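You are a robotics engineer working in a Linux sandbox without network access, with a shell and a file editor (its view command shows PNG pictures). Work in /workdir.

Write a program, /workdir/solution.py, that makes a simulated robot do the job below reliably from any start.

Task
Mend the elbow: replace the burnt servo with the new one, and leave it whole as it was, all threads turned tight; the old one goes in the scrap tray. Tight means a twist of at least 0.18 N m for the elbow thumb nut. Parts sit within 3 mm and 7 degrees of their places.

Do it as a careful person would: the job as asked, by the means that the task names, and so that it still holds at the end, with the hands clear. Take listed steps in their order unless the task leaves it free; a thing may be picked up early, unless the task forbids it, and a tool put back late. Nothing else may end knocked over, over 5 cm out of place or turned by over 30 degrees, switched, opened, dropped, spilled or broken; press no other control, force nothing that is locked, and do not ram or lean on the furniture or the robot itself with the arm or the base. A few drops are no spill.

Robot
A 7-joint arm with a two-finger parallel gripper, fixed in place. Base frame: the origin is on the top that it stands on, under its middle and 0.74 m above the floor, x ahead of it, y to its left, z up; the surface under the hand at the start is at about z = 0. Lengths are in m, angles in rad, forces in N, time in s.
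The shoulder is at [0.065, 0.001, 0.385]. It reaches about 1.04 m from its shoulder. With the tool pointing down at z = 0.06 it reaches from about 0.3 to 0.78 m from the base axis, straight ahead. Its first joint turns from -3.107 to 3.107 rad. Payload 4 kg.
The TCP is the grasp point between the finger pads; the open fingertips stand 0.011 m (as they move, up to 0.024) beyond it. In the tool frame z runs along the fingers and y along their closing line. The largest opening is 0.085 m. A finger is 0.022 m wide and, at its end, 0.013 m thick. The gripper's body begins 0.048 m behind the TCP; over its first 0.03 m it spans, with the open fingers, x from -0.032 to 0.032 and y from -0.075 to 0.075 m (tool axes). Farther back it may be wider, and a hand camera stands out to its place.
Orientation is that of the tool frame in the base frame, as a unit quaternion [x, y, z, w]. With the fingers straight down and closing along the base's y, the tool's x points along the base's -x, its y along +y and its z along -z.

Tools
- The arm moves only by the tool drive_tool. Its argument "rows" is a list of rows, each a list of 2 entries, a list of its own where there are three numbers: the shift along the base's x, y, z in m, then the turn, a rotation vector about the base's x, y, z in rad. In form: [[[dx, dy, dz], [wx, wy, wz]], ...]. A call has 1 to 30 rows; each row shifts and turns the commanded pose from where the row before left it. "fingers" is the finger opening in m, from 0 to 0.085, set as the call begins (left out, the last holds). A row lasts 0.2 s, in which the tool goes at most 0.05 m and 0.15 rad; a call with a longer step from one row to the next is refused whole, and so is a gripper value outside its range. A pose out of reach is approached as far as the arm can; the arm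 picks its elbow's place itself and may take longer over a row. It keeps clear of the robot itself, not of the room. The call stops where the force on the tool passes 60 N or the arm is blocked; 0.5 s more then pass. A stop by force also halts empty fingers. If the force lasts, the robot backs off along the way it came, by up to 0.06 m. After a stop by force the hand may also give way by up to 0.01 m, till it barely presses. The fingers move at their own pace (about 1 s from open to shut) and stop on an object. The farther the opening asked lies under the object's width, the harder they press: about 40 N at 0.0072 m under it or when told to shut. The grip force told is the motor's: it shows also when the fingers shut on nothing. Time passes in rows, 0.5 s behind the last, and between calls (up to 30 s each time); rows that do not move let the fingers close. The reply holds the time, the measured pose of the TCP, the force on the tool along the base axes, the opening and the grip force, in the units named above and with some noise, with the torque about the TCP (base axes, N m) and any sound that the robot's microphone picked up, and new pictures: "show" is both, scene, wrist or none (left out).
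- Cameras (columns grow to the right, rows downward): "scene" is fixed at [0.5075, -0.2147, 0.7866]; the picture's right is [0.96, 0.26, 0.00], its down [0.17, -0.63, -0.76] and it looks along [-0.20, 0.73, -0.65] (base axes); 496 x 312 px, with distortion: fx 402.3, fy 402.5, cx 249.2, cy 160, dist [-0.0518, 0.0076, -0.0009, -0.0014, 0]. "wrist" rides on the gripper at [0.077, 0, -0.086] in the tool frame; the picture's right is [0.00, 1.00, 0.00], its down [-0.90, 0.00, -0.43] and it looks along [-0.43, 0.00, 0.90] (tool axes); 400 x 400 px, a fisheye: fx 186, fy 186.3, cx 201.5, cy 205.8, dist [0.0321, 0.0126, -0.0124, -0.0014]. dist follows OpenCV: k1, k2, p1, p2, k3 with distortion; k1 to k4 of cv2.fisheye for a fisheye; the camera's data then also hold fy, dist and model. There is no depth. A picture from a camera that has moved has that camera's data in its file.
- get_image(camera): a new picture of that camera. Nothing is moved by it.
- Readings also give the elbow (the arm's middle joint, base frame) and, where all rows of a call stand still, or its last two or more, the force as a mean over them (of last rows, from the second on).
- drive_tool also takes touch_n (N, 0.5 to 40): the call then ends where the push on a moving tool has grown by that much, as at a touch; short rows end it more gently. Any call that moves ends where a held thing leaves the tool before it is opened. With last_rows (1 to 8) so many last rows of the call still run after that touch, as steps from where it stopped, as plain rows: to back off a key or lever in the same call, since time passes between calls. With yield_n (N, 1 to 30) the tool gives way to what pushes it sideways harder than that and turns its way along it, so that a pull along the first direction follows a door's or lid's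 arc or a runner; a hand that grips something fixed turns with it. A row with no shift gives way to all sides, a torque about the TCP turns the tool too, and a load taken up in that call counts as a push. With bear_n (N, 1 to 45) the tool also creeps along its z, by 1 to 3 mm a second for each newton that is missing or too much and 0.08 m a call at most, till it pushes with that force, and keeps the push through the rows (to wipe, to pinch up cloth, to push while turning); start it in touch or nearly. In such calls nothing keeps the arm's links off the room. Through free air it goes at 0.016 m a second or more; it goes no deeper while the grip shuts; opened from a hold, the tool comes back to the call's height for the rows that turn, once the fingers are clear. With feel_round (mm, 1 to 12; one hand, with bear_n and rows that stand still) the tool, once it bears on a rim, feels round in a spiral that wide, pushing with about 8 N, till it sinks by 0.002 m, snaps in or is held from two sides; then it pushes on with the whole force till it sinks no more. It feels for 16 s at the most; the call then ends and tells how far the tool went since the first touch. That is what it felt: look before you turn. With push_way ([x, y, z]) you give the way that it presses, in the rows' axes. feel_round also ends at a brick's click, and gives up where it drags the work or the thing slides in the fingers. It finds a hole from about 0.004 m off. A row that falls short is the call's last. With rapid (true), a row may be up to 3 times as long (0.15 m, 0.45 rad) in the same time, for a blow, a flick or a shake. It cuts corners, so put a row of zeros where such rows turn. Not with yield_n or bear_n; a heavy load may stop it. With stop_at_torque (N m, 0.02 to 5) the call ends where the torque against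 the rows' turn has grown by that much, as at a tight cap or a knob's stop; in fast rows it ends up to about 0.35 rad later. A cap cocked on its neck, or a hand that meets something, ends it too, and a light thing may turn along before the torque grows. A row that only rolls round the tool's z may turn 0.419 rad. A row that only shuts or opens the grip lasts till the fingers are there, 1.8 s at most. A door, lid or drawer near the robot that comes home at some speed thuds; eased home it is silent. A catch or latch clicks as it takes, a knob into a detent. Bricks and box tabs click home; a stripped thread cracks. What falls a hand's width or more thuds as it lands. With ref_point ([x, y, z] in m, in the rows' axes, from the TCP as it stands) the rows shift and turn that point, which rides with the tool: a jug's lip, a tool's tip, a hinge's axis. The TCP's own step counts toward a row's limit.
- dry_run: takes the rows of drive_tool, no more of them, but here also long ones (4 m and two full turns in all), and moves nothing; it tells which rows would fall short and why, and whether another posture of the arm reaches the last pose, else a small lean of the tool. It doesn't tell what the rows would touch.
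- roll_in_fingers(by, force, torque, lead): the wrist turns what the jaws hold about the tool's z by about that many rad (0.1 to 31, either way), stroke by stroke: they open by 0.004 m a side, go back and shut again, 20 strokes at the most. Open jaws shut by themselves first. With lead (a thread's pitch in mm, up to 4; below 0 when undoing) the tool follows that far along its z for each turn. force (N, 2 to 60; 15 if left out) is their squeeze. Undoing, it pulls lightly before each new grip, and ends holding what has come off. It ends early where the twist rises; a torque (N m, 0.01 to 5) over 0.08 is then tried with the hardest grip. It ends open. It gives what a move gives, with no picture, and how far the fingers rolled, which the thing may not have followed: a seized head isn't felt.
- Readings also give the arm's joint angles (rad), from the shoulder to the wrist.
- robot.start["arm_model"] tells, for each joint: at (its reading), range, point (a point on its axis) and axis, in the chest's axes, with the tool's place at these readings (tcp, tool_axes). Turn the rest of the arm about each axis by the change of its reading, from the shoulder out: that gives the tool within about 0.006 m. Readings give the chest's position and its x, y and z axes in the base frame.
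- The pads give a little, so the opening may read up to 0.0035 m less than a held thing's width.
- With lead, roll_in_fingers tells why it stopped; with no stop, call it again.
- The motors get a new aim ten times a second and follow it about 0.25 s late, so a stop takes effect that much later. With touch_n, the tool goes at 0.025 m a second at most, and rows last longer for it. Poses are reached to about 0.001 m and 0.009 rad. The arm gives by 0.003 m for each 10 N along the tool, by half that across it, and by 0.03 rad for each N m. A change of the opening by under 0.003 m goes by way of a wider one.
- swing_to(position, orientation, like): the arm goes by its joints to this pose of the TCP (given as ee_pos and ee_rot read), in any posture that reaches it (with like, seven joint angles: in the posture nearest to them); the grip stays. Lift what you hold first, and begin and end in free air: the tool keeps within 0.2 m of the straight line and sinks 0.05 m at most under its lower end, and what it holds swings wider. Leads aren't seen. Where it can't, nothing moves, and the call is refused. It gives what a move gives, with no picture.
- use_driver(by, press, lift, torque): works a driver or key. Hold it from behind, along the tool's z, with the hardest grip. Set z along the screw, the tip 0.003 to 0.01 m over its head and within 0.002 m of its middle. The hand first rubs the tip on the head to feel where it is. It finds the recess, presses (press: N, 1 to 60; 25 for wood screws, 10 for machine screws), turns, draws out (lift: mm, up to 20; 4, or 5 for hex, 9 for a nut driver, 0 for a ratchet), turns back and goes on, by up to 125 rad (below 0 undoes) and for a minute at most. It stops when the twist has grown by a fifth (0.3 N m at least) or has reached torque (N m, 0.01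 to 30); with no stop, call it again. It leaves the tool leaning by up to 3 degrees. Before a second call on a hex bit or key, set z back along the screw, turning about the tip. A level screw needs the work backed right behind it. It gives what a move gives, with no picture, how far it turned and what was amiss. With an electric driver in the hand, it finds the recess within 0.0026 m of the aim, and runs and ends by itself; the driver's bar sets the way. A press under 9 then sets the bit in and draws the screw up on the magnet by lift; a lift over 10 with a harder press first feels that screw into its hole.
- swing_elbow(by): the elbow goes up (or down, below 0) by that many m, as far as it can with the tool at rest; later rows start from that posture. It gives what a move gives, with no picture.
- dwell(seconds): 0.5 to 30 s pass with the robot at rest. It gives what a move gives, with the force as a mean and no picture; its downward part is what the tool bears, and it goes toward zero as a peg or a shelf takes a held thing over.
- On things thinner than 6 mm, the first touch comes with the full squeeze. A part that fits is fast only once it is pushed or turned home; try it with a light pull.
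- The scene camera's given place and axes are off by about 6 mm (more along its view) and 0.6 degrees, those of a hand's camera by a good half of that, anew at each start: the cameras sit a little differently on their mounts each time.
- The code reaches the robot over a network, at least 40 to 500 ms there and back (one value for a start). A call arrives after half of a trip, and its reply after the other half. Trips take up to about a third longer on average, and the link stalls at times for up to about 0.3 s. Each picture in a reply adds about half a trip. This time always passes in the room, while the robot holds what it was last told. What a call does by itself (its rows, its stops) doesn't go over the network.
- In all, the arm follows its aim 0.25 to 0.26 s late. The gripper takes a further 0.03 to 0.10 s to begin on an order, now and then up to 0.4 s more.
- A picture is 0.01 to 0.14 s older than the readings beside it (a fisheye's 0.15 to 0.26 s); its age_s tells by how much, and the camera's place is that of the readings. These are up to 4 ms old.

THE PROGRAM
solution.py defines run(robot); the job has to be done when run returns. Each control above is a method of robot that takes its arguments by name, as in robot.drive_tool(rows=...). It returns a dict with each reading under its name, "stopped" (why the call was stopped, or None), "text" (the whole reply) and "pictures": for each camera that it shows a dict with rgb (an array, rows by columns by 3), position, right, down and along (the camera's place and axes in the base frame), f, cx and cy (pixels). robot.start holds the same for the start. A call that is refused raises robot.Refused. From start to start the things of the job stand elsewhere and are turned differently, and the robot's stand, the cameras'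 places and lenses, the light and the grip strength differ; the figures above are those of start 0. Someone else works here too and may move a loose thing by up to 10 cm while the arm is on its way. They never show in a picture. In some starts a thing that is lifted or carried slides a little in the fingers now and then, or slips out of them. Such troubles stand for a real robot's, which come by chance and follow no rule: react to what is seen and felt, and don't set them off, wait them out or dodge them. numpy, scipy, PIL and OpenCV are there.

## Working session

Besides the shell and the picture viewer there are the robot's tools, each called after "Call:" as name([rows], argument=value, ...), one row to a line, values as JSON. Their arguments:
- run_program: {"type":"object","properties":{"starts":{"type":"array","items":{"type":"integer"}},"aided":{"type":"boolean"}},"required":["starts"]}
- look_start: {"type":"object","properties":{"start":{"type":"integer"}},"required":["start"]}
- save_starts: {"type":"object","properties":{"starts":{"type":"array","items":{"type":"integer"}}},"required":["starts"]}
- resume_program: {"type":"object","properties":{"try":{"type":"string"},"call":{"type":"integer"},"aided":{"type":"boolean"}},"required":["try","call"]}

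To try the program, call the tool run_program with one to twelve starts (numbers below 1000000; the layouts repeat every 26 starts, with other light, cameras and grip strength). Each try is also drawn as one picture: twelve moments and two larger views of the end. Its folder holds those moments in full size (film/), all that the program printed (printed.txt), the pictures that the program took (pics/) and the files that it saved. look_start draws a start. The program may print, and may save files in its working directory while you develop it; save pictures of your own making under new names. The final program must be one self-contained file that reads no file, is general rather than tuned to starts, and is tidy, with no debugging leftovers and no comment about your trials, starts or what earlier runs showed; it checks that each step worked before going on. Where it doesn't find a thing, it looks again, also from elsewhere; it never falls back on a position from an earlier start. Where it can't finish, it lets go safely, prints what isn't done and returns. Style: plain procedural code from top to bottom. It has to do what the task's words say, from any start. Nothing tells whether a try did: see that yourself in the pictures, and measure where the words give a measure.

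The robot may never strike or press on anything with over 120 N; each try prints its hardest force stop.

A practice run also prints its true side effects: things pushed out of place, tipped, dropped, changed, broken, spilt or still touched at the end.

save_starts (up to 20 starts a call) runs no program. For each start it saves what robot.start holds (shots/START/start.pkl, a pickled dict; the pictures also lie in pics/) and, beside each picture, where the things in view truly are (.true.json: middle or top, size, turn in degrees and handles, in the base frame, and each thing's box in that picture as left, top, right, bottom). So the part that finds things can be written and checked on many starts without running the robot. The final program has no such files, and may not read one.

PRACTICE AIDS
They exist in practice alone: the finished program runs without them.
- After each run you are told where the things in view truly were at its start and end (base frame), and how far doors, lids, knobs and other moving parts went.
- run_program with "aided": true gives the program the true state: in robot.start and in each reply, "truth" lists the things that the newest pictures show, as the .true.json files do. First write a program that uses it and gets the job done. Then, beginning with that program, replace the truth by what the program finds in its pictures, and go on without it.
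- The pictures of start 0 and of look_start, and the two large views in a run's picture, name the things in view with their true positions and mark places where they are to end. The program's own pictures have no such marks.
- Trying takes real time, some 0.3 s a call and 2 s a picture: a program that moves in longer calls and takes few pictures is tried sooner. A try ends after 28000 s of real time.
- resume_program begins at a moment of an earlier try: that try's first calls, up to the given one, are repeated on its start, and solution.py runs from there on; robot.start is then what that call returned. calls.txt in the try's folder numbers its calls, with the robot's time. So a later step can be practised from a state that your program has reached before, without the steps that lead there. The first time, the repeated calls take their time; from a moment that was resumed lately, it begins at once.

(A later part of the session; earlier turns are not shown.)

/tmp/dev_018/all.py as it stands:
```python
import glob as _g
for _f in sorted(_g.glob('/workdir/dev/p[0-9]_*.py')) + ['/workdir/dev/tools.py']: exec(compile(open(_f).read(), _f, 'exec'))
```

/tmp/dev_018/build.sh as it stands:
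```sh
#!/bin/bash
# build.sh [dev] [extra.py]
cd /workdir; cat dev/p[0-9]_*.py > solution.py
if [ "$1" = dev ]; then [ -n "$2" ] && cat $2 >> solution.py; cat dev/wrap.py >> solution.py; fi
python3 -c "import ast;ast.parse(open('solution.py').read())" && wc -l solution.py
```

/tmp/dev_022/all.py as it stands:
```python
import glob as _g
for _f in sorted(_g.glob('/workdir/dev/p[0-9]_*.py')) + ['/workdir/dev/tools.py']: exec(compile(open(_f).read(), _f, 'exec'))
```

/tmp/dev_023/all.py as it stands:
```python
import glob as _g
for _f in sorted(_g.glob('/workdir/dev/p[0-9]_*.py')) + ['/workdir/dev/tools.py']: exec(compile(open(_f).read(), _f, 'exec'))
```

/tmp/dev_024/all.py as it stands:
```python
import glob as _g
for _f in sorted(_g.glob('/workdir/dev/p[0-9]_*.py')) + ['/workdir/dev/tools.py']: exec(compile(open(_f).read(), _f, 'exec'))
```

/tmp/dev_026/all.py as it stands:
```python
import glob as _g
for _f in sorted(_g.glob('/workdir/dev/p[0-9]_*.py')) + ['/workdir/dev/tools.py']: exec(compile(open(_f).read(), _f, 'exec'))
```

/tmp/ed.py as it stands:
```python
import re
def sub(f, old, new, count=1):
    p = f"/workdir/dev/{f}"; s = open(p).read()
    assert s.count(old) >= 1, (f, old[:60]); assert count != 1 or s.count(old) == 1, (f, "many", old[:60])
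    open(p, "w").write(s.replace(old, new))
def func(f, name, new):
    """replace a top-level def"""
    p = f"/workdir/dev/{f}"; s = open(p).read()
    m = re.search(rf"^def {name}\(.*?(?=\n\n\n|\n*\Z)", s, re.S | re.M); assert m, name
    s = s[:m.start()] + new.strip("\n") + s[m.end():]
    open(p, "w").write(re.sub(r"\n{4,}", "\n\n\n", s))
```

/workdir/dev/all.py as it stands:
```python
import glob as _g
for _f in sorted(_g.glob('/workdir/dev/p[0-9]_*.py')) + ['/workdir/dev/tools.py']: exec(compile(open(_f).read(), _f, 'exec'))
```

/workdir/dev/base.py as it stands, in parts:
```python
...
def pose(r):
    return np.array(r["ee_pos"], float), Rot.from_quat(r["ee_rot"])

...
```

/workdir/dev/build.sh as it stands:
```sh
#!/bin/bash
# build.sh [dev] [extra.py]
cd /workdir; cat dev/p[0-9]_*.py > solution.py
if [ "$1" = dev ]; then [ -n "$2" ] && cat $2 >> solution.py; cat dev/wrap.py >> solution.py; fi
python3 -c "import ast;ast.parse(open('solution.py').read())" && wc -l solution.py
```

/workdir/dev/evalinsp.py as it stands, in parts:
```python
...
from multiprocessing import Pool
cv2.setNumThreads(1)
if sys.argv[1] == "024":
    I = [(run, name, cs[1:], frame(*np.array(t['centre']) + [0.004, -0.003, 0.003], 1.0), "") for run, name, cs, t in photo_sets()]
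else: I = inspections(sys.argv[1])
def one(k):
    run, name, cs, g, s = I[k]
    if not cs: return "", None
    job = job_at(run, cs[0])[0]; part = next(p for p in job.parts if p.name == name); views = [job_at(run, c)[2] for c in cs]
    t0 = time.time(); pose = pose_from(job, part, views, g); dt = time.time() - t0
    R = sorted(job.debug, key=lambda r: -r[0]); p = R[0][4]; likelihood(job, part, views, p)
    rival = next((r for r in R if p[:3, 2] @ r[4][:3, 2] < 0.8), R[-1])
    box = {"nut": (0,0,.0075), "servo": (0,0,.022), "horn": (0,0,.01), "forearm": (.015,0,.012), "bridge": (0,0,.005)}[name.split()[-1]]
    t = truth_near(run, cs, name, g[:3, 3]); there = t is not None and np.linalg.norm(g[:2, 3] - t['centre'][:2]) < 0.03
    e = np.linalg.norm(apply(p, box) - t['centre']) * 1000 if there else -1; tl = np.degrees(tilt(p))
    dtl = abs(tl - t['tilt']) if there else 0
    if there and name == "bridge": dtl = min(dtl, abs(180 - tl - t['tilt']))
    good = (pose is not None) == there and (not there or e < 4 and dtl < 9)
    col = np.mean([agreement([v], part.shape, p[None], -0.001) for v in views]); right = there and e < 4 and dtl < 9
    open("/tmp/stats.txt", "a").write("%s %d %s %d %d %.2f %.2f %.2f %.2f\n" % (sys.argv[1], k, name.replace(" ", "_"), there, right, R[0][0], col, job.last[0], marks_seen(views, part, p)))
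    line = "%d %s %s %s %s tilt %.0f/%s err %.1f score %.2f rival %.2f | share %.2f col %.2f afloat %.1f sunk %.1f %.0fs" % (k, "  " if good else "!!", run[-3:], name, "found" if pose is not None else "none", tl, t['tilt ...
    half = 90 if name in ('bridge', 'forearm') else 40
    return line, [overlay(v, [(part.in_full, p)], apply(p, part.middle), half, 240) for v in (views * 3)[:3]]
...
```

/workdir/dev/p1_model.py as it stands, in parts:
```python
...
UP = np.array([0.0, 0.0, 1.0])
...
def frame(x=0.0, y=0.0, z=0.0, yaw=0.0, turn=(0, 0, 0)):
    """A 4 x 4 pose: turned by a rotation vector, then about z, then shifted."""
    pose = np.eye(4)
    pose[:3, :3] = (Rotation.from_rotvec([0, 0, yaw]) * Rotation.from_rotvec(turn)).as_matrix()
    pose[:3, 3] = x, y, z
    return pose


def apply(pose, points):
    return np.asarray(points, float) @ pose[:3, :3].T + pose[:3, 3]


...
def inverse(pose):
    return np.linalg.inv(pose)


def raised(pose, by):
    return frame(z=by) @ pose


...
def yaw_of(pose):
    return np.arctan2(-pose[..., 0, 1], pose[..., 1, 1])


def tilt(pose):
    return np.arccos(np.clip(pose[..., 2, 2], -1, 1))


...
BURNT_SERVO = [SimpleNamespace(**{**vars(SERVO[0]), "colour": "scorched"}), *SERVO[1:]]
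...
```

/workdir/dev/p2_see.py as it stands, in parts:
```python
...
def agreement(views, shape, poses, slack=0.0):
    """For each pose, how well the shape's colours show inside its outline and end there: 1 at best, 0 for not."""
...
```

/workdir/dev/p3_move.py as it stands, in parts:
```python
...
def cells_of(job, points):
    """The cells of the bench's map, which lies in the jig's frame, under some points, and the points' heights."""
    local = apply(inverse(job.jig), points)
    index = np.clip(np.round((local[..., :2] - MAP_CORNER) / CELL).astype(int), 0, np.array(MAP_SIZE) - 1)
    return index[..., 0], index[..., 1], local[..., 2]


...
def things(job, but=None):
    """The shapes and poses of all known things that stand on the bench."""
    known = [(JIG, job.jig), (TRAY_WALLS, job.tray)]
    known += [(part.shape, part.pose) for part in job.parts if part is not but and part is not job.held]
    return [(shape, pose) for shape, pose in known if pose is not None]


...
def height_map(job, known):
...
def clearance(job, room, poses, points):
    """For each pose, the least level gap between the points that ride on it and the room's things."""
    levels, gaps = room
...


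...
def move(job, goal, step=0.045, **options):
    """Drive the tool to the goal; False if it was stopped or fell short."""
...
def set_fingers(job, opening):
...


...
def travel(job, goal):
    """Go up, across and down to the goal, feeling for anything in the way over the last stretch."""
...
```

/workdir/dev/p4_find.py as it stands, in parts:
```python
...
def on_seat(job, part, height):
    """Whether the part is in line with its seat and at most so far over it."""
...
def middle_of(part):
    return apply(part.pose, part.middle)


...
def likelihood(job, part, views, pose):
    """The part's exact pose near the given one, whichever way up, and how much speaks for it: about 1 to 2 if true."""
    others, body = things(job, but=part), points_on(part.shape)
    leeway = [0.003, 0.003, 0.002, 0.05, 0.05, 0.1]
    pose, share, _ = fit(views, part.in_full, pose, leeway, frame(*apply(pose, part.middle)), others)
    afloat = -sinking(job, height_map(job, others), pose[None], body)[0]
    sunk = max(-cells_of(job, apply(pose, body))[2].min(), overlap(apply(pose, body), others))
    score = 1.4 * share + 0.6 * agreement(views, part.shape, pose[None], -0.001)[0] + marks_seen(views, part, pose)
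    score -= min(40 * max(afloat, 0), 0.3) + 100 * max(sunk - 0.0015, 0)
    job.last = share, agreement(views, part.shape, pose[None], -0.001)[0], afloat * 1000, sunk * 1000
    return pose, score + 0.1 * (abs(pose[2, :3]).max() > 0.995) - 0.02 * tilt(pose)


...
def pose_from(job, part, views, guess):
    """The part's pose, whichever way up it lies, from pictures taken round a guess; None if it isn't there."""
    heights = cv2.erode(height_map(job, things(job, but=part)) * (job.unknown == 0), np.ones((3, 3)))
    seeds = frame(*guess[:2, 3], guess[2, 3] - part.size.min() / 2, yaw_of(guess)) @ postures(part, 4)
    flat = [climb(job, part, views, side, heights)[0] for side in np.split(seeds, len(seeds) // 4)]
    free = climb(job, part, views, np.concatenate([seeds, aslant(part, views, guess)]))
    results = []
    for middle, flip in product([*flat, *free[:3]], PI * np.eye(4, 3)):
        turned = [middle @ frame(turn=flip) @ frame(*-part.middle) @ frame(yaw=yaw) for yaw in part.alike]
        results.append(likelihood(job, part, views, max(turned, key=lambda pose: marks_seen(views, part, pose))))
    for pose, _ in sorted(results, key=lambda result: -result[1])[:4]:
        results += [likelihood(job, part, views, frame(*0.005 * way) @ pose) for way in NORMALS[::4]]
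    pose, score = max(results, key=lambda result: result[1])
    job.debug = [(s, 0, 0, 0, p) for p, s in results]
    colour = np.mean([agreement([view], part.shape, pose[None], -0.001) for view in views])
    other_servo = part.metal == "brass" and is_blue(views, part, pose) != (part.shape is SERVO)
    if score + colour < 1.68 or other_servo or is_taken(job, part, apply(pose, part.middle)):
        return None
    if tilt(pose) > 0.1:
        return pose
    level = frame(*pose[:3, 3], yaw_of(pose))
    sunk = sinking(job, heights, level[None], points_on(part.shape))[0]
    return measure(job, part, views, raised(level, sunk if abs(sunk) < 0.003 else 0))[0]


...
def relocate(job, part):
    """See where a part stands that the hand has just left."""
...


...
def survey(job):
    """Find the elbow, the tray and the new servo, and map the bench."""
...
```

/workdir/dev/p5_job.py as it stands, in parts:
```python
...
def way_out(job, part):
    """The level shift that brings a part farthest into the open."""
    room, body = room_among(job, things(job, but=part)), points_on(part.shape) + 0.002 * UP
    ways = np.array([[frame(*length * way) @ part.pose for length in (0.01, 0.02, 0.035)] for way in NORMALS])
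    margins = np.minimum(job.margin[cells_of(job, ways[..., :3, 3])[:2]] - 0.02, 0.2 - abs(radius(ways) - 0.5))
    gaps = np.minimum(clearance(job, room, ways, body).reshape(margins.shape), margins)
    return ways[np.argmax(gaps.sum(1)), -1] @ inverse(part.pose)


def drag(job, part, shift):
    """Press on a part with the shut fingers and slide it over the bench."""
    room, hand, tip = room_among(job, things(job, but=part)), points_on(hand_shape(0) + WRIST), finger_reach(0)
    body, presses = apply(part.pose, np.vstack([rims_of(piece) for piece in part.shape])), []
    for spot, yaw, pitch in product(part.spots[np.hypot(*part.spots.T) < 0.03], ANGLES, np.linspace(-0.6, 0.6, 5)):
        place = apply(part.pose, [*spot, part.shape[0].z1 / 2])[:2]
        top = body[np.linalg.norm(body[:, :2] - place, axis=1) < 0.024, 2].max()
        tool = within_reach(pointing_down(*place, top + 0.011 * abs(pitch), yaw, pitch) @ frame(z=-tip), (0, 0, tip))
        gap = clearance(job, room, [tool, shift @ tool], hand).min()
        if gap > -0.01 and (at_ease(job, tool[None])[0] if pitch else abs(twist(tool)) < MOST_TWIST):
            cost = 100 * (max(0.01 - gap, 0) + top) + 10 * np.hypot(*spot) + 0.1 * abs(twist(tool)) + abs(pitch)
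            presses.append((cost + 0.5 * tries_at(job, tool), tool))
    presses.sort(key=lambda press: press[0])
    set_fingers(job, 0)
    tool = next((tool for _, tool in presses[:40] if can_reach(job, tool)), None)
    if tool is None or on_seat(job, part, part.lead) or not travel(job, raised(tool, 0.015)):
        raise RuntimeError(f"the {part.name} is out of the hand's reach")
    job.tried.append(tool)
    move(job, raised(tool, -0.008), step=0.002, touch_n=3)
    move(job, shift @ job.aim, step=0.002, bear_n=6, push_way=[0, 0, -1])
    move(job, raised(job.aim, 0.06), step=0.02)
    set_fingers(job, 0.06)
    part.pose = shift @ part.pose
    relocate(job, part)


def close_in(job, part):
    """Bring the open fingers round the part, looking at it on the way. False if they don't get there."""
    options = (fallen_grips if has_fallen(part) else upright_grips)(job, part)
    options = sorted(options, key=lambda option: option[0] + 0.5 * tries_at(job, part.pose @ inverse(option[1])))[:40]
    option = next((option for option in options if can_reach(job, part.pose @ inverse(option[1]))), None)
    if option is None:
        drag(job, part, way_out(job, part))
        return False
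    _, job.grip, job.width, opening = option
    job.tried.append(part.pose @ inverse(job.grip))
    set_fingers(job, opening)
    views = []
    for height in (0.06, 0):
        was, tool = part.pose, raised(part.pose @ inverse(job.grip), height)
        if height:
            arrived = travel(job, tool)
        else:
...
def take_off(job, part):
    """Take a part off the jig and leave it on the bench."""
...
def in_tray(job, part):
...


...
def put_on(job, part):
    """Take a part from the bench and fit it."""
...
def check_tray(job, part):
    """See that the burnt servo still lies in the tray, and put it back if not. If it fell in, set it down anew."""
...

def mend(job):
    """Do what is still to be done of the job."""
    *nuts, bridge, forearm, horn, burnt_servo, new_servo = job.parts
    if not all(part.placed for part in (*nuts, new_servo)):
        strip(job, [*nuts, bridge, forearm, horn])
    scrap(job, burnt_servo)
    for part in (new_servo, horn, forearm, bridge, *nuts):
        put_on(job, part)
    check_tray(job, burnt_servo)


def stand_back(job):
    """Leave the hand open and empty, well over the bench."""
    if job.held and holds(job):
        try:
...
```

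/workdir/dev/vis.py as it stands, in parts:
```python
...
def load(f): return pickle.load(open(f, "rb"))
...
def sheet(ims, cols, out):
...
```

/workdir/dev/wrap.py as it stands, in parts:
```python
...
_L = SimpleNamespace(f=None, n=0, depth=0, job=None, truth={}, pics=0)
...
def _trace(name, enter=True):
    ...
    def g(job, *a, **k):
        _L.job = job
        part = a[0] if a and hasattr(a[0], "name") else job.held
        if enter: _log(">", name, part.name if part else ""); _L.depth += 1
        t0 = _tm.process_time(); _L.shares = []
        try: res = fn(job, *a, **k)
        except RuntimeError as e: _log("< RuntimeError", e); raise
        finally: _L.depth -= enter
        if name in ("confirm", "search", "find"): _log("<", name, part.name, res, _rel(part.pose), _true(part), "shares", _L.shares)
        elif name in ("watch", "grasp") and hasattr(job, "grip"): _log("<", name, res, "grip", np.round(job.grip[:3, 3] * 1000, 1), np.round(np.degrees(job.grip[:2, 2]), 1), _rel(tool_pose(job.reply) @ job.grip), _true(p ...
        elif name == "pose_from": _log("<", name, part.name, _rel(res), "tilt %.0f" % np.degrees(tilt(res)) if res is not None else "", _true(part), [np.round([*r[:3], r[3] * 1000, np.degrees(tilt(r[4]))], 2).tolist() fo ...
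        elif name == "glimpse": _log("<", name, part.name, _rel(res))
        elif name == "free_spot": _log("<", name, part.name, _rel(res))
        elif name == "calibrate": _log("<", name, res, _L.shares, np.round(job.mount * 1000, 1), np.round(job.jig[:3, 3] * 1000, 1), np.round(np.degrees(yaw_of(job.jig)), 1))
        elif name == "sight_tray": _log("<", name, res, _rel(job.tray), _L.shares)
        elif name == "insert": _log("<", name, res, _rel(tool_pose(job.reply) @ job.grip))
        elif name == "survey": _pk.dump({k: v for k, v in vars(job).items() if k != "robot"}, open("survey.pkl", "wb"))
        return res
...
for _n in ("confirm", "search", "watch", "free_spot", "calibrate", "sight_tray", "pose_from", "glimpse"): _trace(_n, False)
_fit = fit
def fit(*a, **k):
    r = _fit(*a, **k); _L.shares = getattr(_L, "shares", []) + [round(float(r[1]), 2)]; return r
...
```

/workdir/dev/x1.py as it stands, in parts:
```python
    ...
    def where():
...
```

```bash
cd /workdir; python3 - <<'EOF'
import os; os.chdir('/workdir')
exec(open('dev/all.py').read())
ims=[]
for run in ["029_start190","029_start184","029_start186","029_start183"]:
    job = SimpleNamespace(**load(f"runs/{run}/survey.pkl"))
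    H = height_map(job, things(job)); im = np.stack([np.clip(H/0.3*255,0,255)]*3,-1)
    im[...,1] = np.where((job.margin>0)&(H==0), 90, im[...,1]); im[...,0] = np.where(job.unknown>0, 255, im[...,0])
    im = im.astype(np.uint8).copy()
    for c in sorted(glob.glob(f"runs/{run}/c0*.pkl"))[:8]:
        for t in load(c).get("truth", []):
            if "leaflet" in t["name"]: L=t
    print({k:v for k,v in L.items() if k!='box'}, np.degrees(yaw_of(job.jig)))
    T = frame(*L["centre"], np.radians(L["yaw"])); s=np.array(L["size"])/2
    r,c,_ = cells_of(job, apply(T, np.array([[-1,-1,0],[1,-1,0],[1,1,0],[-1,1,0]])*s))
    cv2.polylines(im,[np.c_[c,r].astype(np.int32)],True,(0,255,255))
    r,c,_ = cells_of(job, np.zeros((1,3))); cv2.circle(im,(int(c[0]),int(r[0])),20,(255,255,0))
    ims.append(np.rot90(im))
sheet(ims,2)
EOF
```

```text
{'name': 'elbow leaflet', 'centre': [0.422, -0.14, 0.133], 'size': [0.42, 0.193, 0.265], 'yaw': -64.0, 'tilt': 0, 'foot_top_z': [0.0, 0.265]} -44.666372151422344
{'name': 'elbow leaflet', 'centre': [0.428, 0.036, 0.133], 'size': [0.42, 0.193, 0.265], 'yaw': -9.0, 'tilt': 0, 'foot_top_z': [0.0, 0.265]} 0.016661533106707888
{'name': 'elbow leaflet', 'centre': [0.245, 0.441, 0.133], 'size': [0.42, 0.193, 0.265], 'yaw': 49.0, 'tilt': 0, 'foot_top_z': [0.0, 0.265]} 44.685304103204864
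{'name': 'elbow leaflet', 'centre': [0.287, 0.388, 0.133], 'size': [0.42, 0.193, 0.265], 'yaw': 55.0, 'tilt': 0, 'foot_top_z': [0.0, 0.265]} 44.85378278107624
```

View /workdir/pics/t.png

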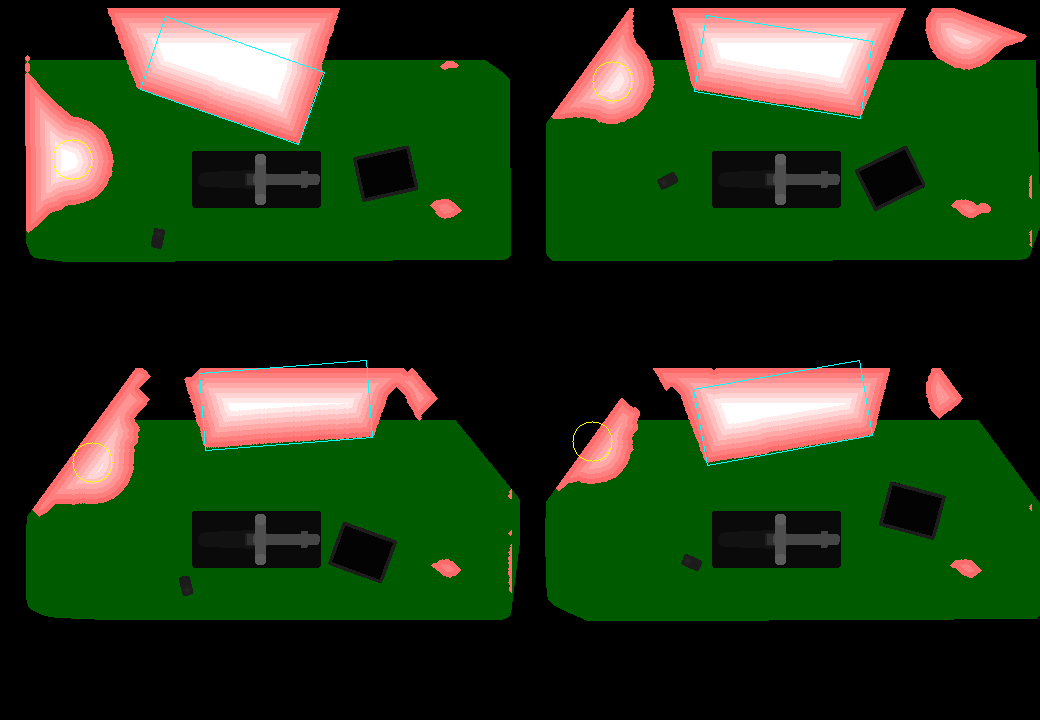

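View /workdir/start0/pics/000_scene.png

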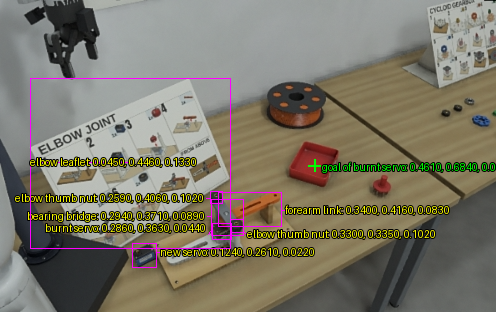

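```bash
cd /workdir; cat > /tmp/e9.py <<'EOF'
exec(open('/workdir/dev/ed.py').read())
sub("p5_job.py", '''    return ways[np.argmax(gaps.sum(1)), -1] @ inverse(part.pose)
''', '''    headroom = clearance(job, room, ways[:, -1], apply(inverse(part.pose), [middle_of(part) + 0.06 * UP]))
    return ways[np.argmax(np.minimum(gaps, 10 * gaps).sum(1) + headroom), -1] @ inverse(part.pose)
''')
sub("p5_job.py", '''    if tool is None or on_seat(job, part, part.lead) or not travel(job, raised(tool, 0.015)):
        raise RuntimeError(f"the {part.name} is out of the hand's reach")
    job.tried.append(tool)
    move(job, raised(tool, -0.008), step=0.002, touch_n=3)
    move(job, shift @ job.aim, step=0.002, bear_n=6, push_way=[0, 0, -1])
    move(job, raised(job.aim, 0.06), step=0.02)
    set_fingers(job, 0.06)
    part.pose = shift @ part.pose
    relocate(job, part)
''', '''    if tool is None or on_seat(job, part, part.lead):
        raise RuntimeError(f"the {part.name} is out of the hand's reach")
    job.tried.append(tool)
    if travel(job, raised(tool, 0.015)):
        move(job, raised(tool, -0.008), step=0.002, touch_n=3)
        move(job, shift @ job.aim, step=0.002, bear_n=6, push_way=[0, 0, -1])
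        part.pose = shift @ part.pose
    move(job, raised(job.aim, 0.06), step=0.02)
    set_fingers(job, 0.06)
    relocate(job, part)
''')
sub("p5_job.py", '''        drag(job, part, way_out(job, part))
        return False
''', '''        if not (part.shape is BURNT_SERVO and in_tray(job, part)):
            drag(job, part, way_out(job, part))
        return False
''')
func("p5_job.py", "strip", '''
def attempt(job, step, part):
    """Do a step that takes a part off. If the part falls out of sight or reach, it is left to be fetched later."""
    try:
        step(job, part)
    except RuntimeError:
        if job.held or on_seat(job, part, part.lead):
            raise
''')
func("p5_job.py", "mend", '''
def mend(job):
    """Do what is still to be done of the job."""
    *nuts, bridge, forearm, horn, burnt_servo, new_servo = job.parts
    if not all(part.placed for part in (*nuts, new_servo)):
        for part in (*nuts, bridge, forearm, horn):
            attempt(job, take_off, part)
        for part in (*nuts, bridge, forearm, horn):
            take_off(job, part)
    attempt(job, scrap, burnt_servo)
    for part in (new_servo, horn, forearm, bridge, *nuts):
        put_on(job, part)
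    check_tray(job, burnt_servo)
''')
EOF
python3 /tmp/e9.py; OMP_NUM_THREADS=1 python3 dev/evalinsp.py 029 79 90 109 117
```

```text
79    189 burnt servo found tilt 91/90 err 1.2 score 1.20 rival 0.96 | share 0.71 col 0.48 afloat -0.3 sunk 0.3 13s
90 !! 189 burnt servo none tilt 113/90 err 15.2 score 0.77 rival 0.59 | share 0.45 col 0.42 afloat -32.8 sunk 1.3 15s
109 !! 189 burnt servo none tilt 153/90 err 10.8 score 0.83 rival 0.66 | share 0.55 col 0.18 afloat -29.7 sunk 1.9 15s
117 !! 189 burnt servo none tilt 9/90 err 7.3 score 0.57 rival 0.56 | share 0.52 col 0.44 afloat -38.2 sunk 3.2 13s
there [0.57, 0.77, 0.83, 1.2] not there [] 4
```

View /workdir/pics/t.png

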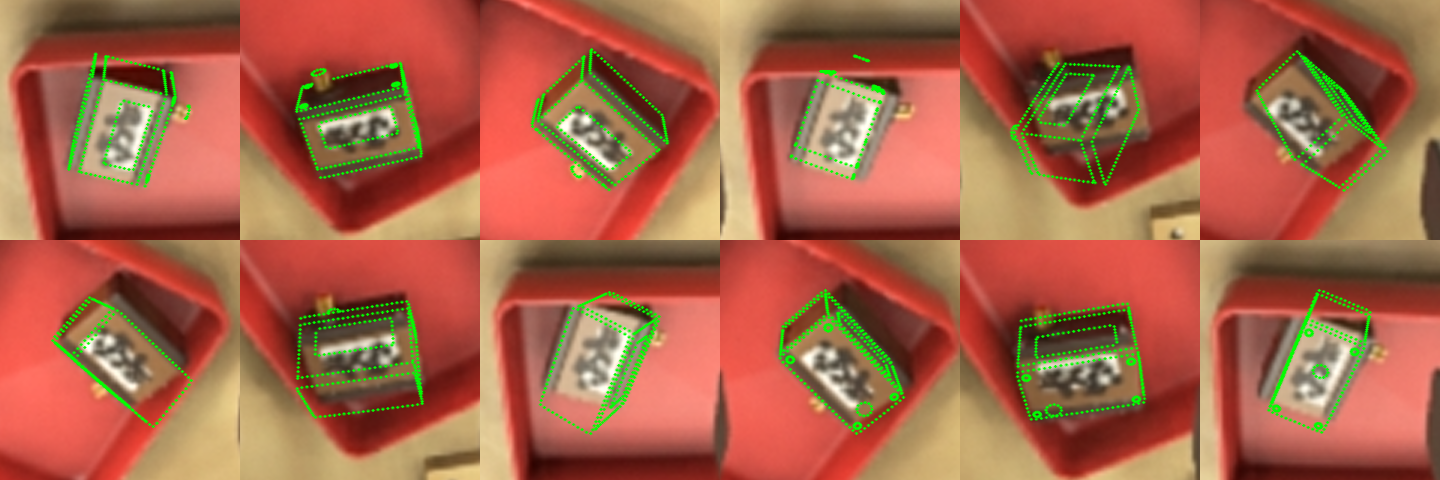

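```bash
cd /workdir; cat > /tmp/e10.py <<'EOF'
exec(open('/workdir/dev/ed.py').read())
sub("p4_find.py", '''    job.last = share, agreement(views, part.shape, pose[None], -0.001)[0], afloat * 1000, sunk * 1000
''', "")
sub("p4_find.py", '''    job.debug = [(s, 0, 0, 0, p) for p, s in results]
''', "")
sub("wrap.py", "_fit = fit\n", '''_lk = likelihood
def likelihood(job, *a):
    r = _lk(job, *a); _L.results.append(r); return r
_fit = fit
''')
sub("wrap.py", "t0 = _tm.process_time(); _L.shares = []", "t0 = _tm.process_time(); _L.shares = []; _L.results = []")
sub("wrap.py", "[np.round([*r[:3], r[3] * 1000, np.degrees(tilt(r[4]))], 2).tolist() for r in sorted(job.debug, key=lambda r: -r[0])[:1]]", "[np.round([r[1], np.degrees(tilt(r[0]))], 2).tolist() for r in sorted(_L.results, key=lambda r: -r[1])[:1]]")
sub("evalinsp.py", "cv2.setNumThreads(1)\n", '''cv2.setNumThreads(1)
_lk, RES = likelihood, []
def likelihood(job, *a):
    r = _lk(job, *a); RES.append((r[1], 0, 0, 0, r[0])); return r
''')
sub("evalinsp.py", "t0 = time.time(); pose =", "RES.clear(); job.last = 0, 0, 0, 0; t0 = time.time(); pose =")
sub("evalinsp.py", "sorted(job.debug, key", "sorted(RES, key")
EOF
python3 /tmp/e10.py; dev/build.sh dev
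```

```text
1755 solution.py
```

Call:
run_program(starts=[193,194,195,196,197,198,199,200,201,202,203,204], aided=true)

```text
start 193: the program ran to its end; ended at 1588 s after 430 calls; force stops 0; side effects: none; picture: runs/033_start193/film.png
truly, at the start (base frame, m): new servo middle [0.13, 0.351, 0.022], turned -60.0 degrees; forearm link middle [0.34, 0.416, 0.083], turned 45.0 degrees; bearing bridge middle [0.294, 0.371, 0.089], turned 45.0 degrees; elbow thumb nut middle [0.33, 0.335, 0.102], turned 45.0 degrees; elbow thumb nut middle [0.259, 0.406, 0.102], turned 45.0 degrees; burnt servo middle [0.286, 0.363, 0.044], turned 45.0 degrees; scrap top [0.536, 0.666, 0.004], turned 51.0 degrees; elbow leaflet middle [0.018, 0.455, 0.133], turned 48.0 degrees
truly, at the end (base frame, m): new servo middle [0.287, 0.363, 0.044], turned 45.0 degrees; forearm link middle [0.341, 0.417, 0.083], turned 45.0 degrees; bearing bridge middle [0.294, 0.371, 0.089], turned 45.0 degrees; elbow thumb nut middle [0.33, 0.335, 0.102], turned -172.0 degrees; elbow thumb nut middle [0.259, 0.406, 0.102], turned -70.0 degrees; burnt servo middle [0.532, 0.661, 0.026], turned 49.0 degrees; scrap top [0.536, 0.666, 0.004], turned 51.0 degrees; scrap tray middle [0.536, 0.666, 0.018], turned 51.0 degrees; output flange middle [0.655, 0.632, 0.029], turned 58.0 degrees
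Done: the new servo is in, both nuts are tight, and the burnt servo is in the tray.
calls 430 cpu 122

start 194: the program ran to its end; ended at 1288 s after 312 calls; force stops 0; side effects: none; picture: runs/033_start194/film.png
truly, at the start (base frame, m): new servo middle [0.346, -0.05, 0.022], turned -78.0 degrees; forearm link middle [0.552, 0.204, 0.083], turned 45.0 degrees; bearing bridge middle [0.506, 0.158, 0.089], turned 45.0 degrees; elbow thumb nut middle [0.542, 0.123, 0.102], turned 45.0 degrees; elbow thumb nut middle [0.471, 0.194, 0.102], turned 45.0 degrees; burnt servo middle [0.499, 0.151, 0.044], turned 45.0 degrees; scrap top [0.69, 0.424, 0.004], turned 25.0 degrees
truly, at the end (base frame, m): new servo middle [0.499, 0.151, 0.044], turned 45.0 degrees; forearm link middle [0.552, 0.205, 0.083], turned 45.0 degrees; bearing bridge middle [0.507, 0.159, 0.089], turned 45.0 degrees; elbow thumb nut middle [0.542, 0.123, 0.102], turned 155.0 degrees; elbow thumb nut middle [0.471, 0.194, 0.102], turned -135.0 degrees; burnt servo middle [0.689, 0.421, 0.026], turned -152.0 degrees; scrap top [0.69, 0.424, 0.004], turned 25.0 degrees; scrap tray middle [0.69, 0.424, 0.018], turned 25.0 degrees; output flange middle [0.867, 0.42, 0.029], turned 58.0 degrees; elbow leaflet middle [0.27, 0.339, 0.133], turned 51.0 degrees; orange filament spool middle [0.57, 0.745, 0.033], turned 62.0 degrees
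Done: the new servo is in, both nuts are tight, and the burnt servo is in the tray.
calls 312 cpu 56

start 195: the program ran to its end; ended at 1260 s after 292 calls; force stops 0; side effects: none; picture: runs/033_start195/film.png
truly, at the start (base frame, m): new servo middle [0.026, 0.32, 0.022], turned 135.0 degrees; forearm link middle [0.34, 0.416, 0.083], turned 45.0 degrees; bearing bridge middle [0.294, 0.371, 0.089], turned 45.0 degrees; elbow thumb nut middle [0.33, 0.335, 0.102], turned 45.0 degrees; elbow thumb nut middle [0.259, 0.406, 0.102], turned 45.0 degrees; burnt servo middle [0.286, 0.363, 0.044], turned 45.0 degrees; scrap top [0.317, 0.639, 0.004], turned 15.0 degrees; elbow leaflet middle [0.06, 0.671, 0.133], turned 47.0 degrees; scrap tray middle [0.317, 0.639, 0.018], turned 15.0 degrees
truly, at the end (base frame, m): new servo middle [0.287, 0.363, 0.044], turned 45.0 degrees; forearm link middle [0.34, 0.417, 0.083], turned 45.0 degrees; bearing bridge middle [0.294, 0.371, 0.089], turned 45.0 degrees; elbow thumb nut middle [0.33, 0.335, 0.102], turned -80.0 degrees; elbow thumb nut middle [0.259, 0.406, 0.102], turned -20.0 degrees; burnt servo middle [0.316, 0.64, 0.026], turned 16.0 degrees; scrap top [0.317, 0.639, 0.004], turned 15.0 degrees; scrap tray middle [0.317, 0.639, 0.018], turned 15.0 degrees; elbow leaflet middle [0.06, 0.671, 0.133], turned 47.0 degrees; orange filament spool middle [0.358, 0.957, 0.033], turned 62.0 degrees; output flange middle [0.655, 0.632, 0.029], turned 58.0 degrees
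Done: the new servo is in, both nuts are tight, and the burnt servo is in the tray.
calls 292 cpu 56

start 196: the program ran to its end; ended at 1521 s after 334 calls; force stops 0; side effects: none; picture: runs/033_start196/film.png
truly, at the start (base frame, m): new servo middle [0.735, 0.12, 0.022], turned -76.0 degrees; forearm link middle [0.715, -0.004, 0.083], turned 180.0 degrees; bearing bridge middle [0.78, -0.004, 0.089], turned 180.0 degrees; elbow thumb nut middle [0.78, 0.046, 0.102], turned 180.0 degrees; elbow thumb nut middle [0.78, -0.054, 0.102], turned 180.0 degrees; burnt servo middle [0.791, -0.004, 0.044], turned 180.0 degrees; scrap top [0.464, -0.112, 0.004], turned 172.0 degrees; output flange middle [0.34, 0.066, 0.029], turned -167.0 degrees
truly, at the end (base frame, m): new servo middle [0.791, -0.004, 0.044], turned -180.0 degrees; servo horn middle [0.78, -0.004, 0.069], turned -180.0 degrees; forearm link middle [0.715, -0.004, 0.083], turned 180.0 degrees; bearing bridge middle [0.78, -0.004, 0.089], turned -180.0 degrees; elbow thumb nut middle [0.78, 0.046, 0.102], turned -71.0 degrees; elbow thumb nut middle [0.78, -0.054, 0.102], turned -71.0 degrees; burnt servo middle [0.466, -0.112, 0.026], turned 172.0 degrees; scrap top [0.464, -0.112, 0.004], turned 172.0 degrees; scrap tray middle [0.464, -0.112, 0.018], turned 172.0 degrees; output flange middle [0.34, 0.066, 0.029], turned -167.0 degrees; orange filament spool middle [0.32, -0.374, 0.033], turned -163.0 degrees; elbow leaflet middle [0.806, -0.299, 0.133], turned 167.0 degrees
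Done: the new servo is in, both nuts are tight, and the burnt servo is in the tray.
calls 334 cpu 87

start 197: the program ran to its end; ended at 1260 s after 303 calls; force stops 0; side effects: none; picture: runs/033_start197/film.png
truly, at the start (base frame, m): new servo middle [0.035, -0.258, 0.022], turned -22.0 degrees; forearm link middle [0.485, -0.246, 0.083], turned 0.0 degrees; bearing bridge middle [0.42, -0.246, 0.089], turned 0.0 degrees; elbow thumb nut middle [0.42, -0.296, 0.102], turned 0.0 degrees; elbow thumb nut middle [0.42, -0.196, 0.102], turned 0.0 degrees; burnt servo middle [0.409, -0.246, 0.044], turned 0.0 degrees; scrap top [0.785, -0.149, 0.004], turned 16.0 degrees; elbow leaflet middle [0.397, 0.064, 0.133], turned -1.0 degrees; scrap tray middle [0.785, -0.149, 0.018], turned 16.0 degrees; orange filament spool middle [0.88, 0.124, 0.033], turned 17.0 degrees
truly, at the end (base frame, m): new servo middle [0.409, -0.246, 0.044], turned 0.0 degrees; forearm link middle [0.485, -0.246, 0.083], turned 0.0 degrees; bearing bridge middle [0.421, -0.246, 0.089], turned 0.0 degrees; elbow thumb nut middle [0.42, -0.296, 0.102], turned 102.0 degrees; elbow thumb nut middle [0.42, -0.196, 0.102], turned 170.0 degrees; burnt servo middle [0.785, -0.146, 0.026], turned 16.0 degrees; scrap top [0.785, -0.149, 0.004], turned 16.0 degrees; scrap tray middle [0.785, -0.149, 0.018], turned 16.0 degrees; output flange middle [0.86, -0.316, 0.029], turned 13.0 degrees; orange filament spool middle [0.88, 0.124, 0.033], turned 17.0 degrees; elbow leaflet middle [0.397, 0.064, 0.133], turned -1.0 degrees
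Done: the new servo is in, both nuts are tight, and the burnt servo is in the tray.
calls 303 cpu 59

start 198: the program ran to its end; ended at 1426 s after 331 calls; force stops 0; side effects: none; picture: runs/033_start198/film.png
truly, at the start (base frame, m): new servo middle [0.244, 0.388, 0.022], turned -54.0 degrees; forearm link middle [0.411, 0.346, 0.083], turned 45.0 degrees; bearing bridge middle [0.365, 0.3, 0.089], turned 45.0 degrees; elbow thumb nut middle [0.4, 0.264, 0.102], turned 45.0 degrees; elbow thumb nut middle [0.33, 0.335, 0.102], turned 45.0 degrees; burnt servo middle [0.357, 0.292, 0.044], turned 45.0 degrees; scrap top [0.538, 0.549, 0.004], turned 53.0 degrees
truly, at the end (base frame, m): new servo middle [0.358, 0.292, 0.044], turned 45.0 degrees; servo horn middle [0.365, 0.3, 0.069], turned 45.0 degrees; forearm link middle [0.411, 0.346, 0.083], turned 45.0 degrees; bearing bridge middle [0.365, 0.3, 0.089], turned 45.0 degrees; elbow thumb nut middle [0.4, 0.264, 0.102], turned -74.0 degrees; elbow thumb nut middle [0.33, 0.335, 0.102], turned -11.0 degrees; burnt servo middle [0.532, 0.546, 0.016], turned 141.0 degrees; scrap top [0.538, 0.549, 0.004], turned 53.0 degrees; scrap tray middle [0.538, 0.549, 0.018], turned 53.0 degrees; output flange middle [0.725, 0.561, 0.029], turned 58.0 degrees; elbow leaflet middle [0.096, 0.533, 0.133], turned 53.0 degrees; orange filament spool middle [0.429, 0.887, 0.033], turned 62.0 degrees
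Done: the new servo is in, both nuts are tight, and the burnt servo is in the tray.
calls 331 cpu 100

start 199: the program ran to its end; ended at 1500 s after 351 calls; force stops 0; side effects: none; picture: runs/033_start199/film.png
truly, at the start (base frame, m): new servo middle [0.394, -0.147, 0.022], turned 91.0 degrees; forearm link middle [0.588, 0.169, 0.083], turned 45.0 degrees; bearing bridge middle [0.542, 0.123, 0.089], turned 45.0 degrees; elbow thumb nut middle [0.577, 0.088, 0.102], turned 45.0 degrees; elbow thumb nut middle [0.506, 0.158, 0.102], turned 45.0 degrees; burnt servo middle [0.534, 0.115, 0.044], turned 45.0 degrees; scrap top [0.716, 0.467, 0.004], turned 18.0 degrees; elbow leaflet middle [0.335, 0.277, 0.133], turned 34.0 degrees
truly, at the end (base frame, m): new servo middle [0.534, 0.115, 0.044], turned 45.0 degrees; forearm link middle [0.588, 0.169, 0.083], turned 45.0 degrees; bearing bridge middle [0.542, 0.124, 0.089], turned 45.0 degrees; elbow thumb nut middle [0.577, 0.088, 0.102], turned -18.0 degrees; elbow thumb nut middle [0.506, 0.158, 0.102], turned 120.0 degrees; burnt servo middle [0.709, 0.463, 0.026], turned -163.0 degrees; scrap top [0.716, 0.467, 0.004], turned 18.0 degrees; scrap tray middle [0.716, 0.467, 0.018], turned 18.0 degrees; elbow leaflet middle [0.335, 0.277, 0.133], turned 34.0 degrees; output flange middle [0.902, 0.385, 0.029], turned 58.0 degrees; orange filament spool middle [0.605, 0.71, 0.033], turned 62.0 degrees
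Done: the new servo is in, both nuts are tight, and the burnt servo is in the tray.
calls 351 cpu 79

start 200: the program ran to its end; ended at 1327 s after 301 calls; force stops 0; side effects: none; picture: runs/033_start200/film.png
truly, at the start (base frame, m): new servo middle [0.595, 0.016, 0.022], turned -37.0 degrees; forearm link middle [0.715, -0.004, 0.083], turned 180.0 degrees; bearing bridge middle [0.78, -0.004, 0.089], turned 180.0 degrees; elbow thumb nut middle [0.78, 0.046, 0.102], turned 180.0 degrees; elbow thumb nut middle [0.78, -0.054, 0.102], turned 180.0 degrees; burnt servo middle [0.791, -0.004, 0.044], turned 180.0 degrees; scrap top [0.456, -0.081, 0.004], turned -158.0 degrees; output flange middle [0.34, 0.066, 0.029], turned -167.0 degrees; scrap tray middle [0.456, -0.081, 0.018], turned -158.0 degrees
truly, at the end (base frame, m): new servo middle [0.791, -0.004, 0.044], turned 180.0 degrees; servo horn middle [0.78, -0.004, 0.069], turned 180.0 degrees; forearm link middle [0.715, -0.004, 0.083], turned 180.0 degrees; bearing bridge middle [0.78, -0.005, 0.089], turned -180.0 degrees; elbow thumb nut middle [0.78, 0.046, 0.102], turned -79.0 degrees; elbow thumb nut middle [0.78, -0.054, 0.102], turned -74.0 degrees; burnt servo middle [0.454, -0.083, 0.026], turned -158.0 degrees; scrap top [0.456, -0.081, 0.004], turned -158.0 degrees; scrap tray middle [0.456, -0.081, 0.018], turned -158.0 degrees; output flange middle [0.34, 0.066, 0.029], turned -167.0 degrees; elbow leaflet middle [0.689, -0.339, 0.133], turned 168.0 degrees; orange filament spool middle [0.32, -0.374, 0.033], turned -163.0 degrees
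Done: the new servo is in, both nuts are tight, and the burnt servo is in the tray.
calls 301 cpu 57

start 201: the program ran to its end; ended at 1404 s after 341 calls; force stops 0; side effects: none; picture: runs/033_start201/film.png
truly, at the start (base frame, m): new servo middle [0.286, -0.197, 0.022], turned -115.0 degrees; forearm link middle [0.517, 0.169, 0.083], turned 45.0 degrees; bearing bridge middle [0.471, 0.123, 0.089], turned 45.0 degrees; elbow thumb nut middle [0.506, 0.088, 0.102], turned 45.0 degrees; elbow thumb nut middle [0.436, 0.158, 0.102], turned 45.0 degrees; burnt servo middle [0.463, 0.115, 0.044], turned 45.0 degrees; scrap top [0.63, 0.318, 0.004], turned 34.0 degrees; elbow leaflet middle [0.267, 0.438, 0.133], turned 50.0 degrees; scrap tray middle [0.63, 0.318, 0.018], turned 34.0 degrees
truly, at the end (base frame, m): new servo middle [0.463, 0.115, 0.044], turned 45.0 degrees; forearm link middle [0.517, 0.169, 0.083], turned 45.0 degrees; bearing bridge middle [0.471, 0.124, 0.089], turned -135.0 degrees; elbow thumb nut middle [0.506, 0.088, 0.102], turned 160.0 degrees; elbow thumb nut middle [0.436, 0.158, 0.102], turned 152.0 degrees; burnt servo middle [0.626, 0.317, 0.026], turned 33.0 degrees; scrap top [0.63, 0.318, 0.004], turned 34.0 degrees; scrap tray middle [0.63, 0.318, 0.018], turned 34.0 degrees; output flange middle [0.832, 0.385, 0.029], turned 58.0 degrees; elbow leaflet middle [0.267, 0.438, 0.133], turned 50.0 degrees
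Done: the new servo is in, both nuts are tight, and the burnt servo is in the tray.
calls 341 cpu 78

start 202: the program ran to its end; ended at 1388 s after 319 calls; force stops 0; side effects: none; picture: runs/033_start202/film.png
truly, at the start (base frame, m): new servo middle [0.231, -0.217, 0.022], turned 99.0 degrees; servo horn middle [0.47, -0.146, 0.069], turned 0.0 degrees; forearm link middle [0.535, -0.146, 0.083], turned 0.0 degrees; bearing bridge middle [0.47, -0.146, 0.089], turned 0.0 degrees; elbow thumb nut middle [0.47, -0.196, 0.102], turned 0.0 degrees; elbow thumb nut middle [0.47, -0.096, 0.102], turned 0.0 degrees; burnt servo middle [0.459, -0.146, 0.044], turned 0.0 degrees; scrap top [0.855, -0.101, 0.004], turned 8.0 degrees
truly, at the end (base frame, m): new servo middle [0.459, -0.145, 0.044], turned 0.0 degrees; servo horn middle [0.47, -0.146, 0.069], turned 0.0 degrees; forearm link middle [0.535, -0.146, 0.083], turned 0.0 degrees; bearing bridge middle [0.469, -0.146, 0.089], turned 0.0 degrees; elbow thumb nut middle [0.47, -0.196, 0.102], turned -56.0 degrees; elbow thumb nut middle [0.47, -0.096, 0.102], turned 130.0 degrees; burnt servo middle [0.847, -0.098, 0.026], turned 6.0 degrees; scrap top [0.855, -0.101, 0.004], turned 8.0 degrees; scrap tray middle [0.855, -0.101, 0.018], turned 8.0 degrees; output flange middle [0.91, -0.216, 0.029], turned 13.0 degrees; elbow leaflet middle [0.562, 0.157, 0.133], turned -15.0 degrees; orange filament spool middle [0.93, 0.224, 0.033], turned 17.0 degrees
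Done: the new servo is in, both nuts are tight, and the burnt servo is in the tray.
calls 319 cpu 86

start 203: the program ran to its end; ended at 2379 s after 875 calls; force stops 0; side effects: el nut0 on the floor; picture: runs/033_start203/film.png
truly, at the start (base frame, m): new servo middle [0.03, 0.319, 0.022], turned -142.0 degrees; forearm link middle [0.34, 0.416, 0.083], turned 45.0 degrees; bearing bridge middle [0.294, 0.371, 0.089], turned 45.0 degrees; elbow thumb nut middle [0.33, 0.335, 0.102], turned 45.0 degrees; elbow thumb nut middle [0.259, 0.406, 0.102], turned 45.0 degrees; burnt servo middle [0.286, 0.363, 0.044], turned 45.0 degrees; scrap top [0.46, 0.611, 0.004], turned 62.0 degrees; elbow leaflet middle [0.062, 0.564, 0.133], turned 52.0 degrees
truly, at the end (base frame, m): new servo middle [0.287, 0.363, 0.044], turned 45.0 degrees; servo horn middle [0.4, 0.265, 0.01], turned 0.0 degrees; forearm link middle [0.518, 0.421, 0.012], turned 45.0 degrees; bearing bridge middle [0.249, 0.522, 0.005], turned 90.0 degrees; elbow thumb nut middle [0.337, 0.584, 0.008], turned 4.0 degrees; burnt servo middle [0.459, 0.611, 0.026], turned -118.0 degrees; scrap top [0.46, 0.611, 0.004], turned 62.0 degrees; scrap tray middle [0.46, 0.611, 0.018], turned 62.0 degrees; output flange middle [0.655, 0.632, 0.029], turned 58.0 degrees
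Going over it once more, as the front nut is nowhere to be seen.
Stopped, as the front nut is nowhere to be seen. Not done: fit the horn; fit the forearm; fit the bridge; fit the back nut; fit the front nut.
calls 875 cpu 353

start 204: the program ran to its end; ended at 1356 s after 295 calls; force stops 0; side effects: none; picture: runs/033_start204/film.png
truly, at the start (base frame, m): new servo middle [0.279, -0.211, 0.022], turned -102.0 degrees; forearm link middle [0.535, -0.146, 0.083], turned 0.0 degrees; bearing bridge middle [0.47, -0.146, 0.089], turned 0.0 degrees; elbow thumb nut middle [0.47, -0.196, 0.102], turned 0.0 degrees; elbow thumb nut middle [0.47, -0.096, 0.102], turned 0.0 degrees; burnt servo middle [0.459, -0.146, 0.044], turned 0.0 degrees; scrap top [0.767, 0.003, 0.004], turned 1.0 degrees; elbow leaflet middle [0.361, 0.149, 0.133], turned 1.0 degrees; scrap tray middle [0.767, 0.003, 0.018], turned 1.0 degrees
truly, at the end (base frame, m): new servo middle [0.459, -0.146, 0.044], turned 0.0 degrees; forearm link middle [0.536, -0.147, 0.083], turned 0.0 degrees; bearing bridge middle [0.471, -0.146, 0.089], turned 0.0 degrees; elbow thumb nut middle [0.47, -0.196, 0.102], turned -67.0 degrees; elbow thumb nut middle [0.47, -0.096, 0.102], turned 128.0 degrees; burnt servo middle [0.766, 0.004, 0.026], turned 1.0 degrees; scrap top [0.767, 0.003, 0.004], turned 1.0 degrees; scrap tray middle [0.767, 0.003, 0.018], turned 1.0 degrees; output flange middle [0.91, -0.216, 0.029], turned 13.0 degrees; orange filament spool middle [0.93, 0.224, 0.033], turned 17.0 degrees; elbow leaflet middle [0.361, 0.149, 0.133], turned 1.0 degrees
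Done: the new servo is in, both nuts are tight, and the burnt servo is in the tray.
calls 295 cpu 54
```

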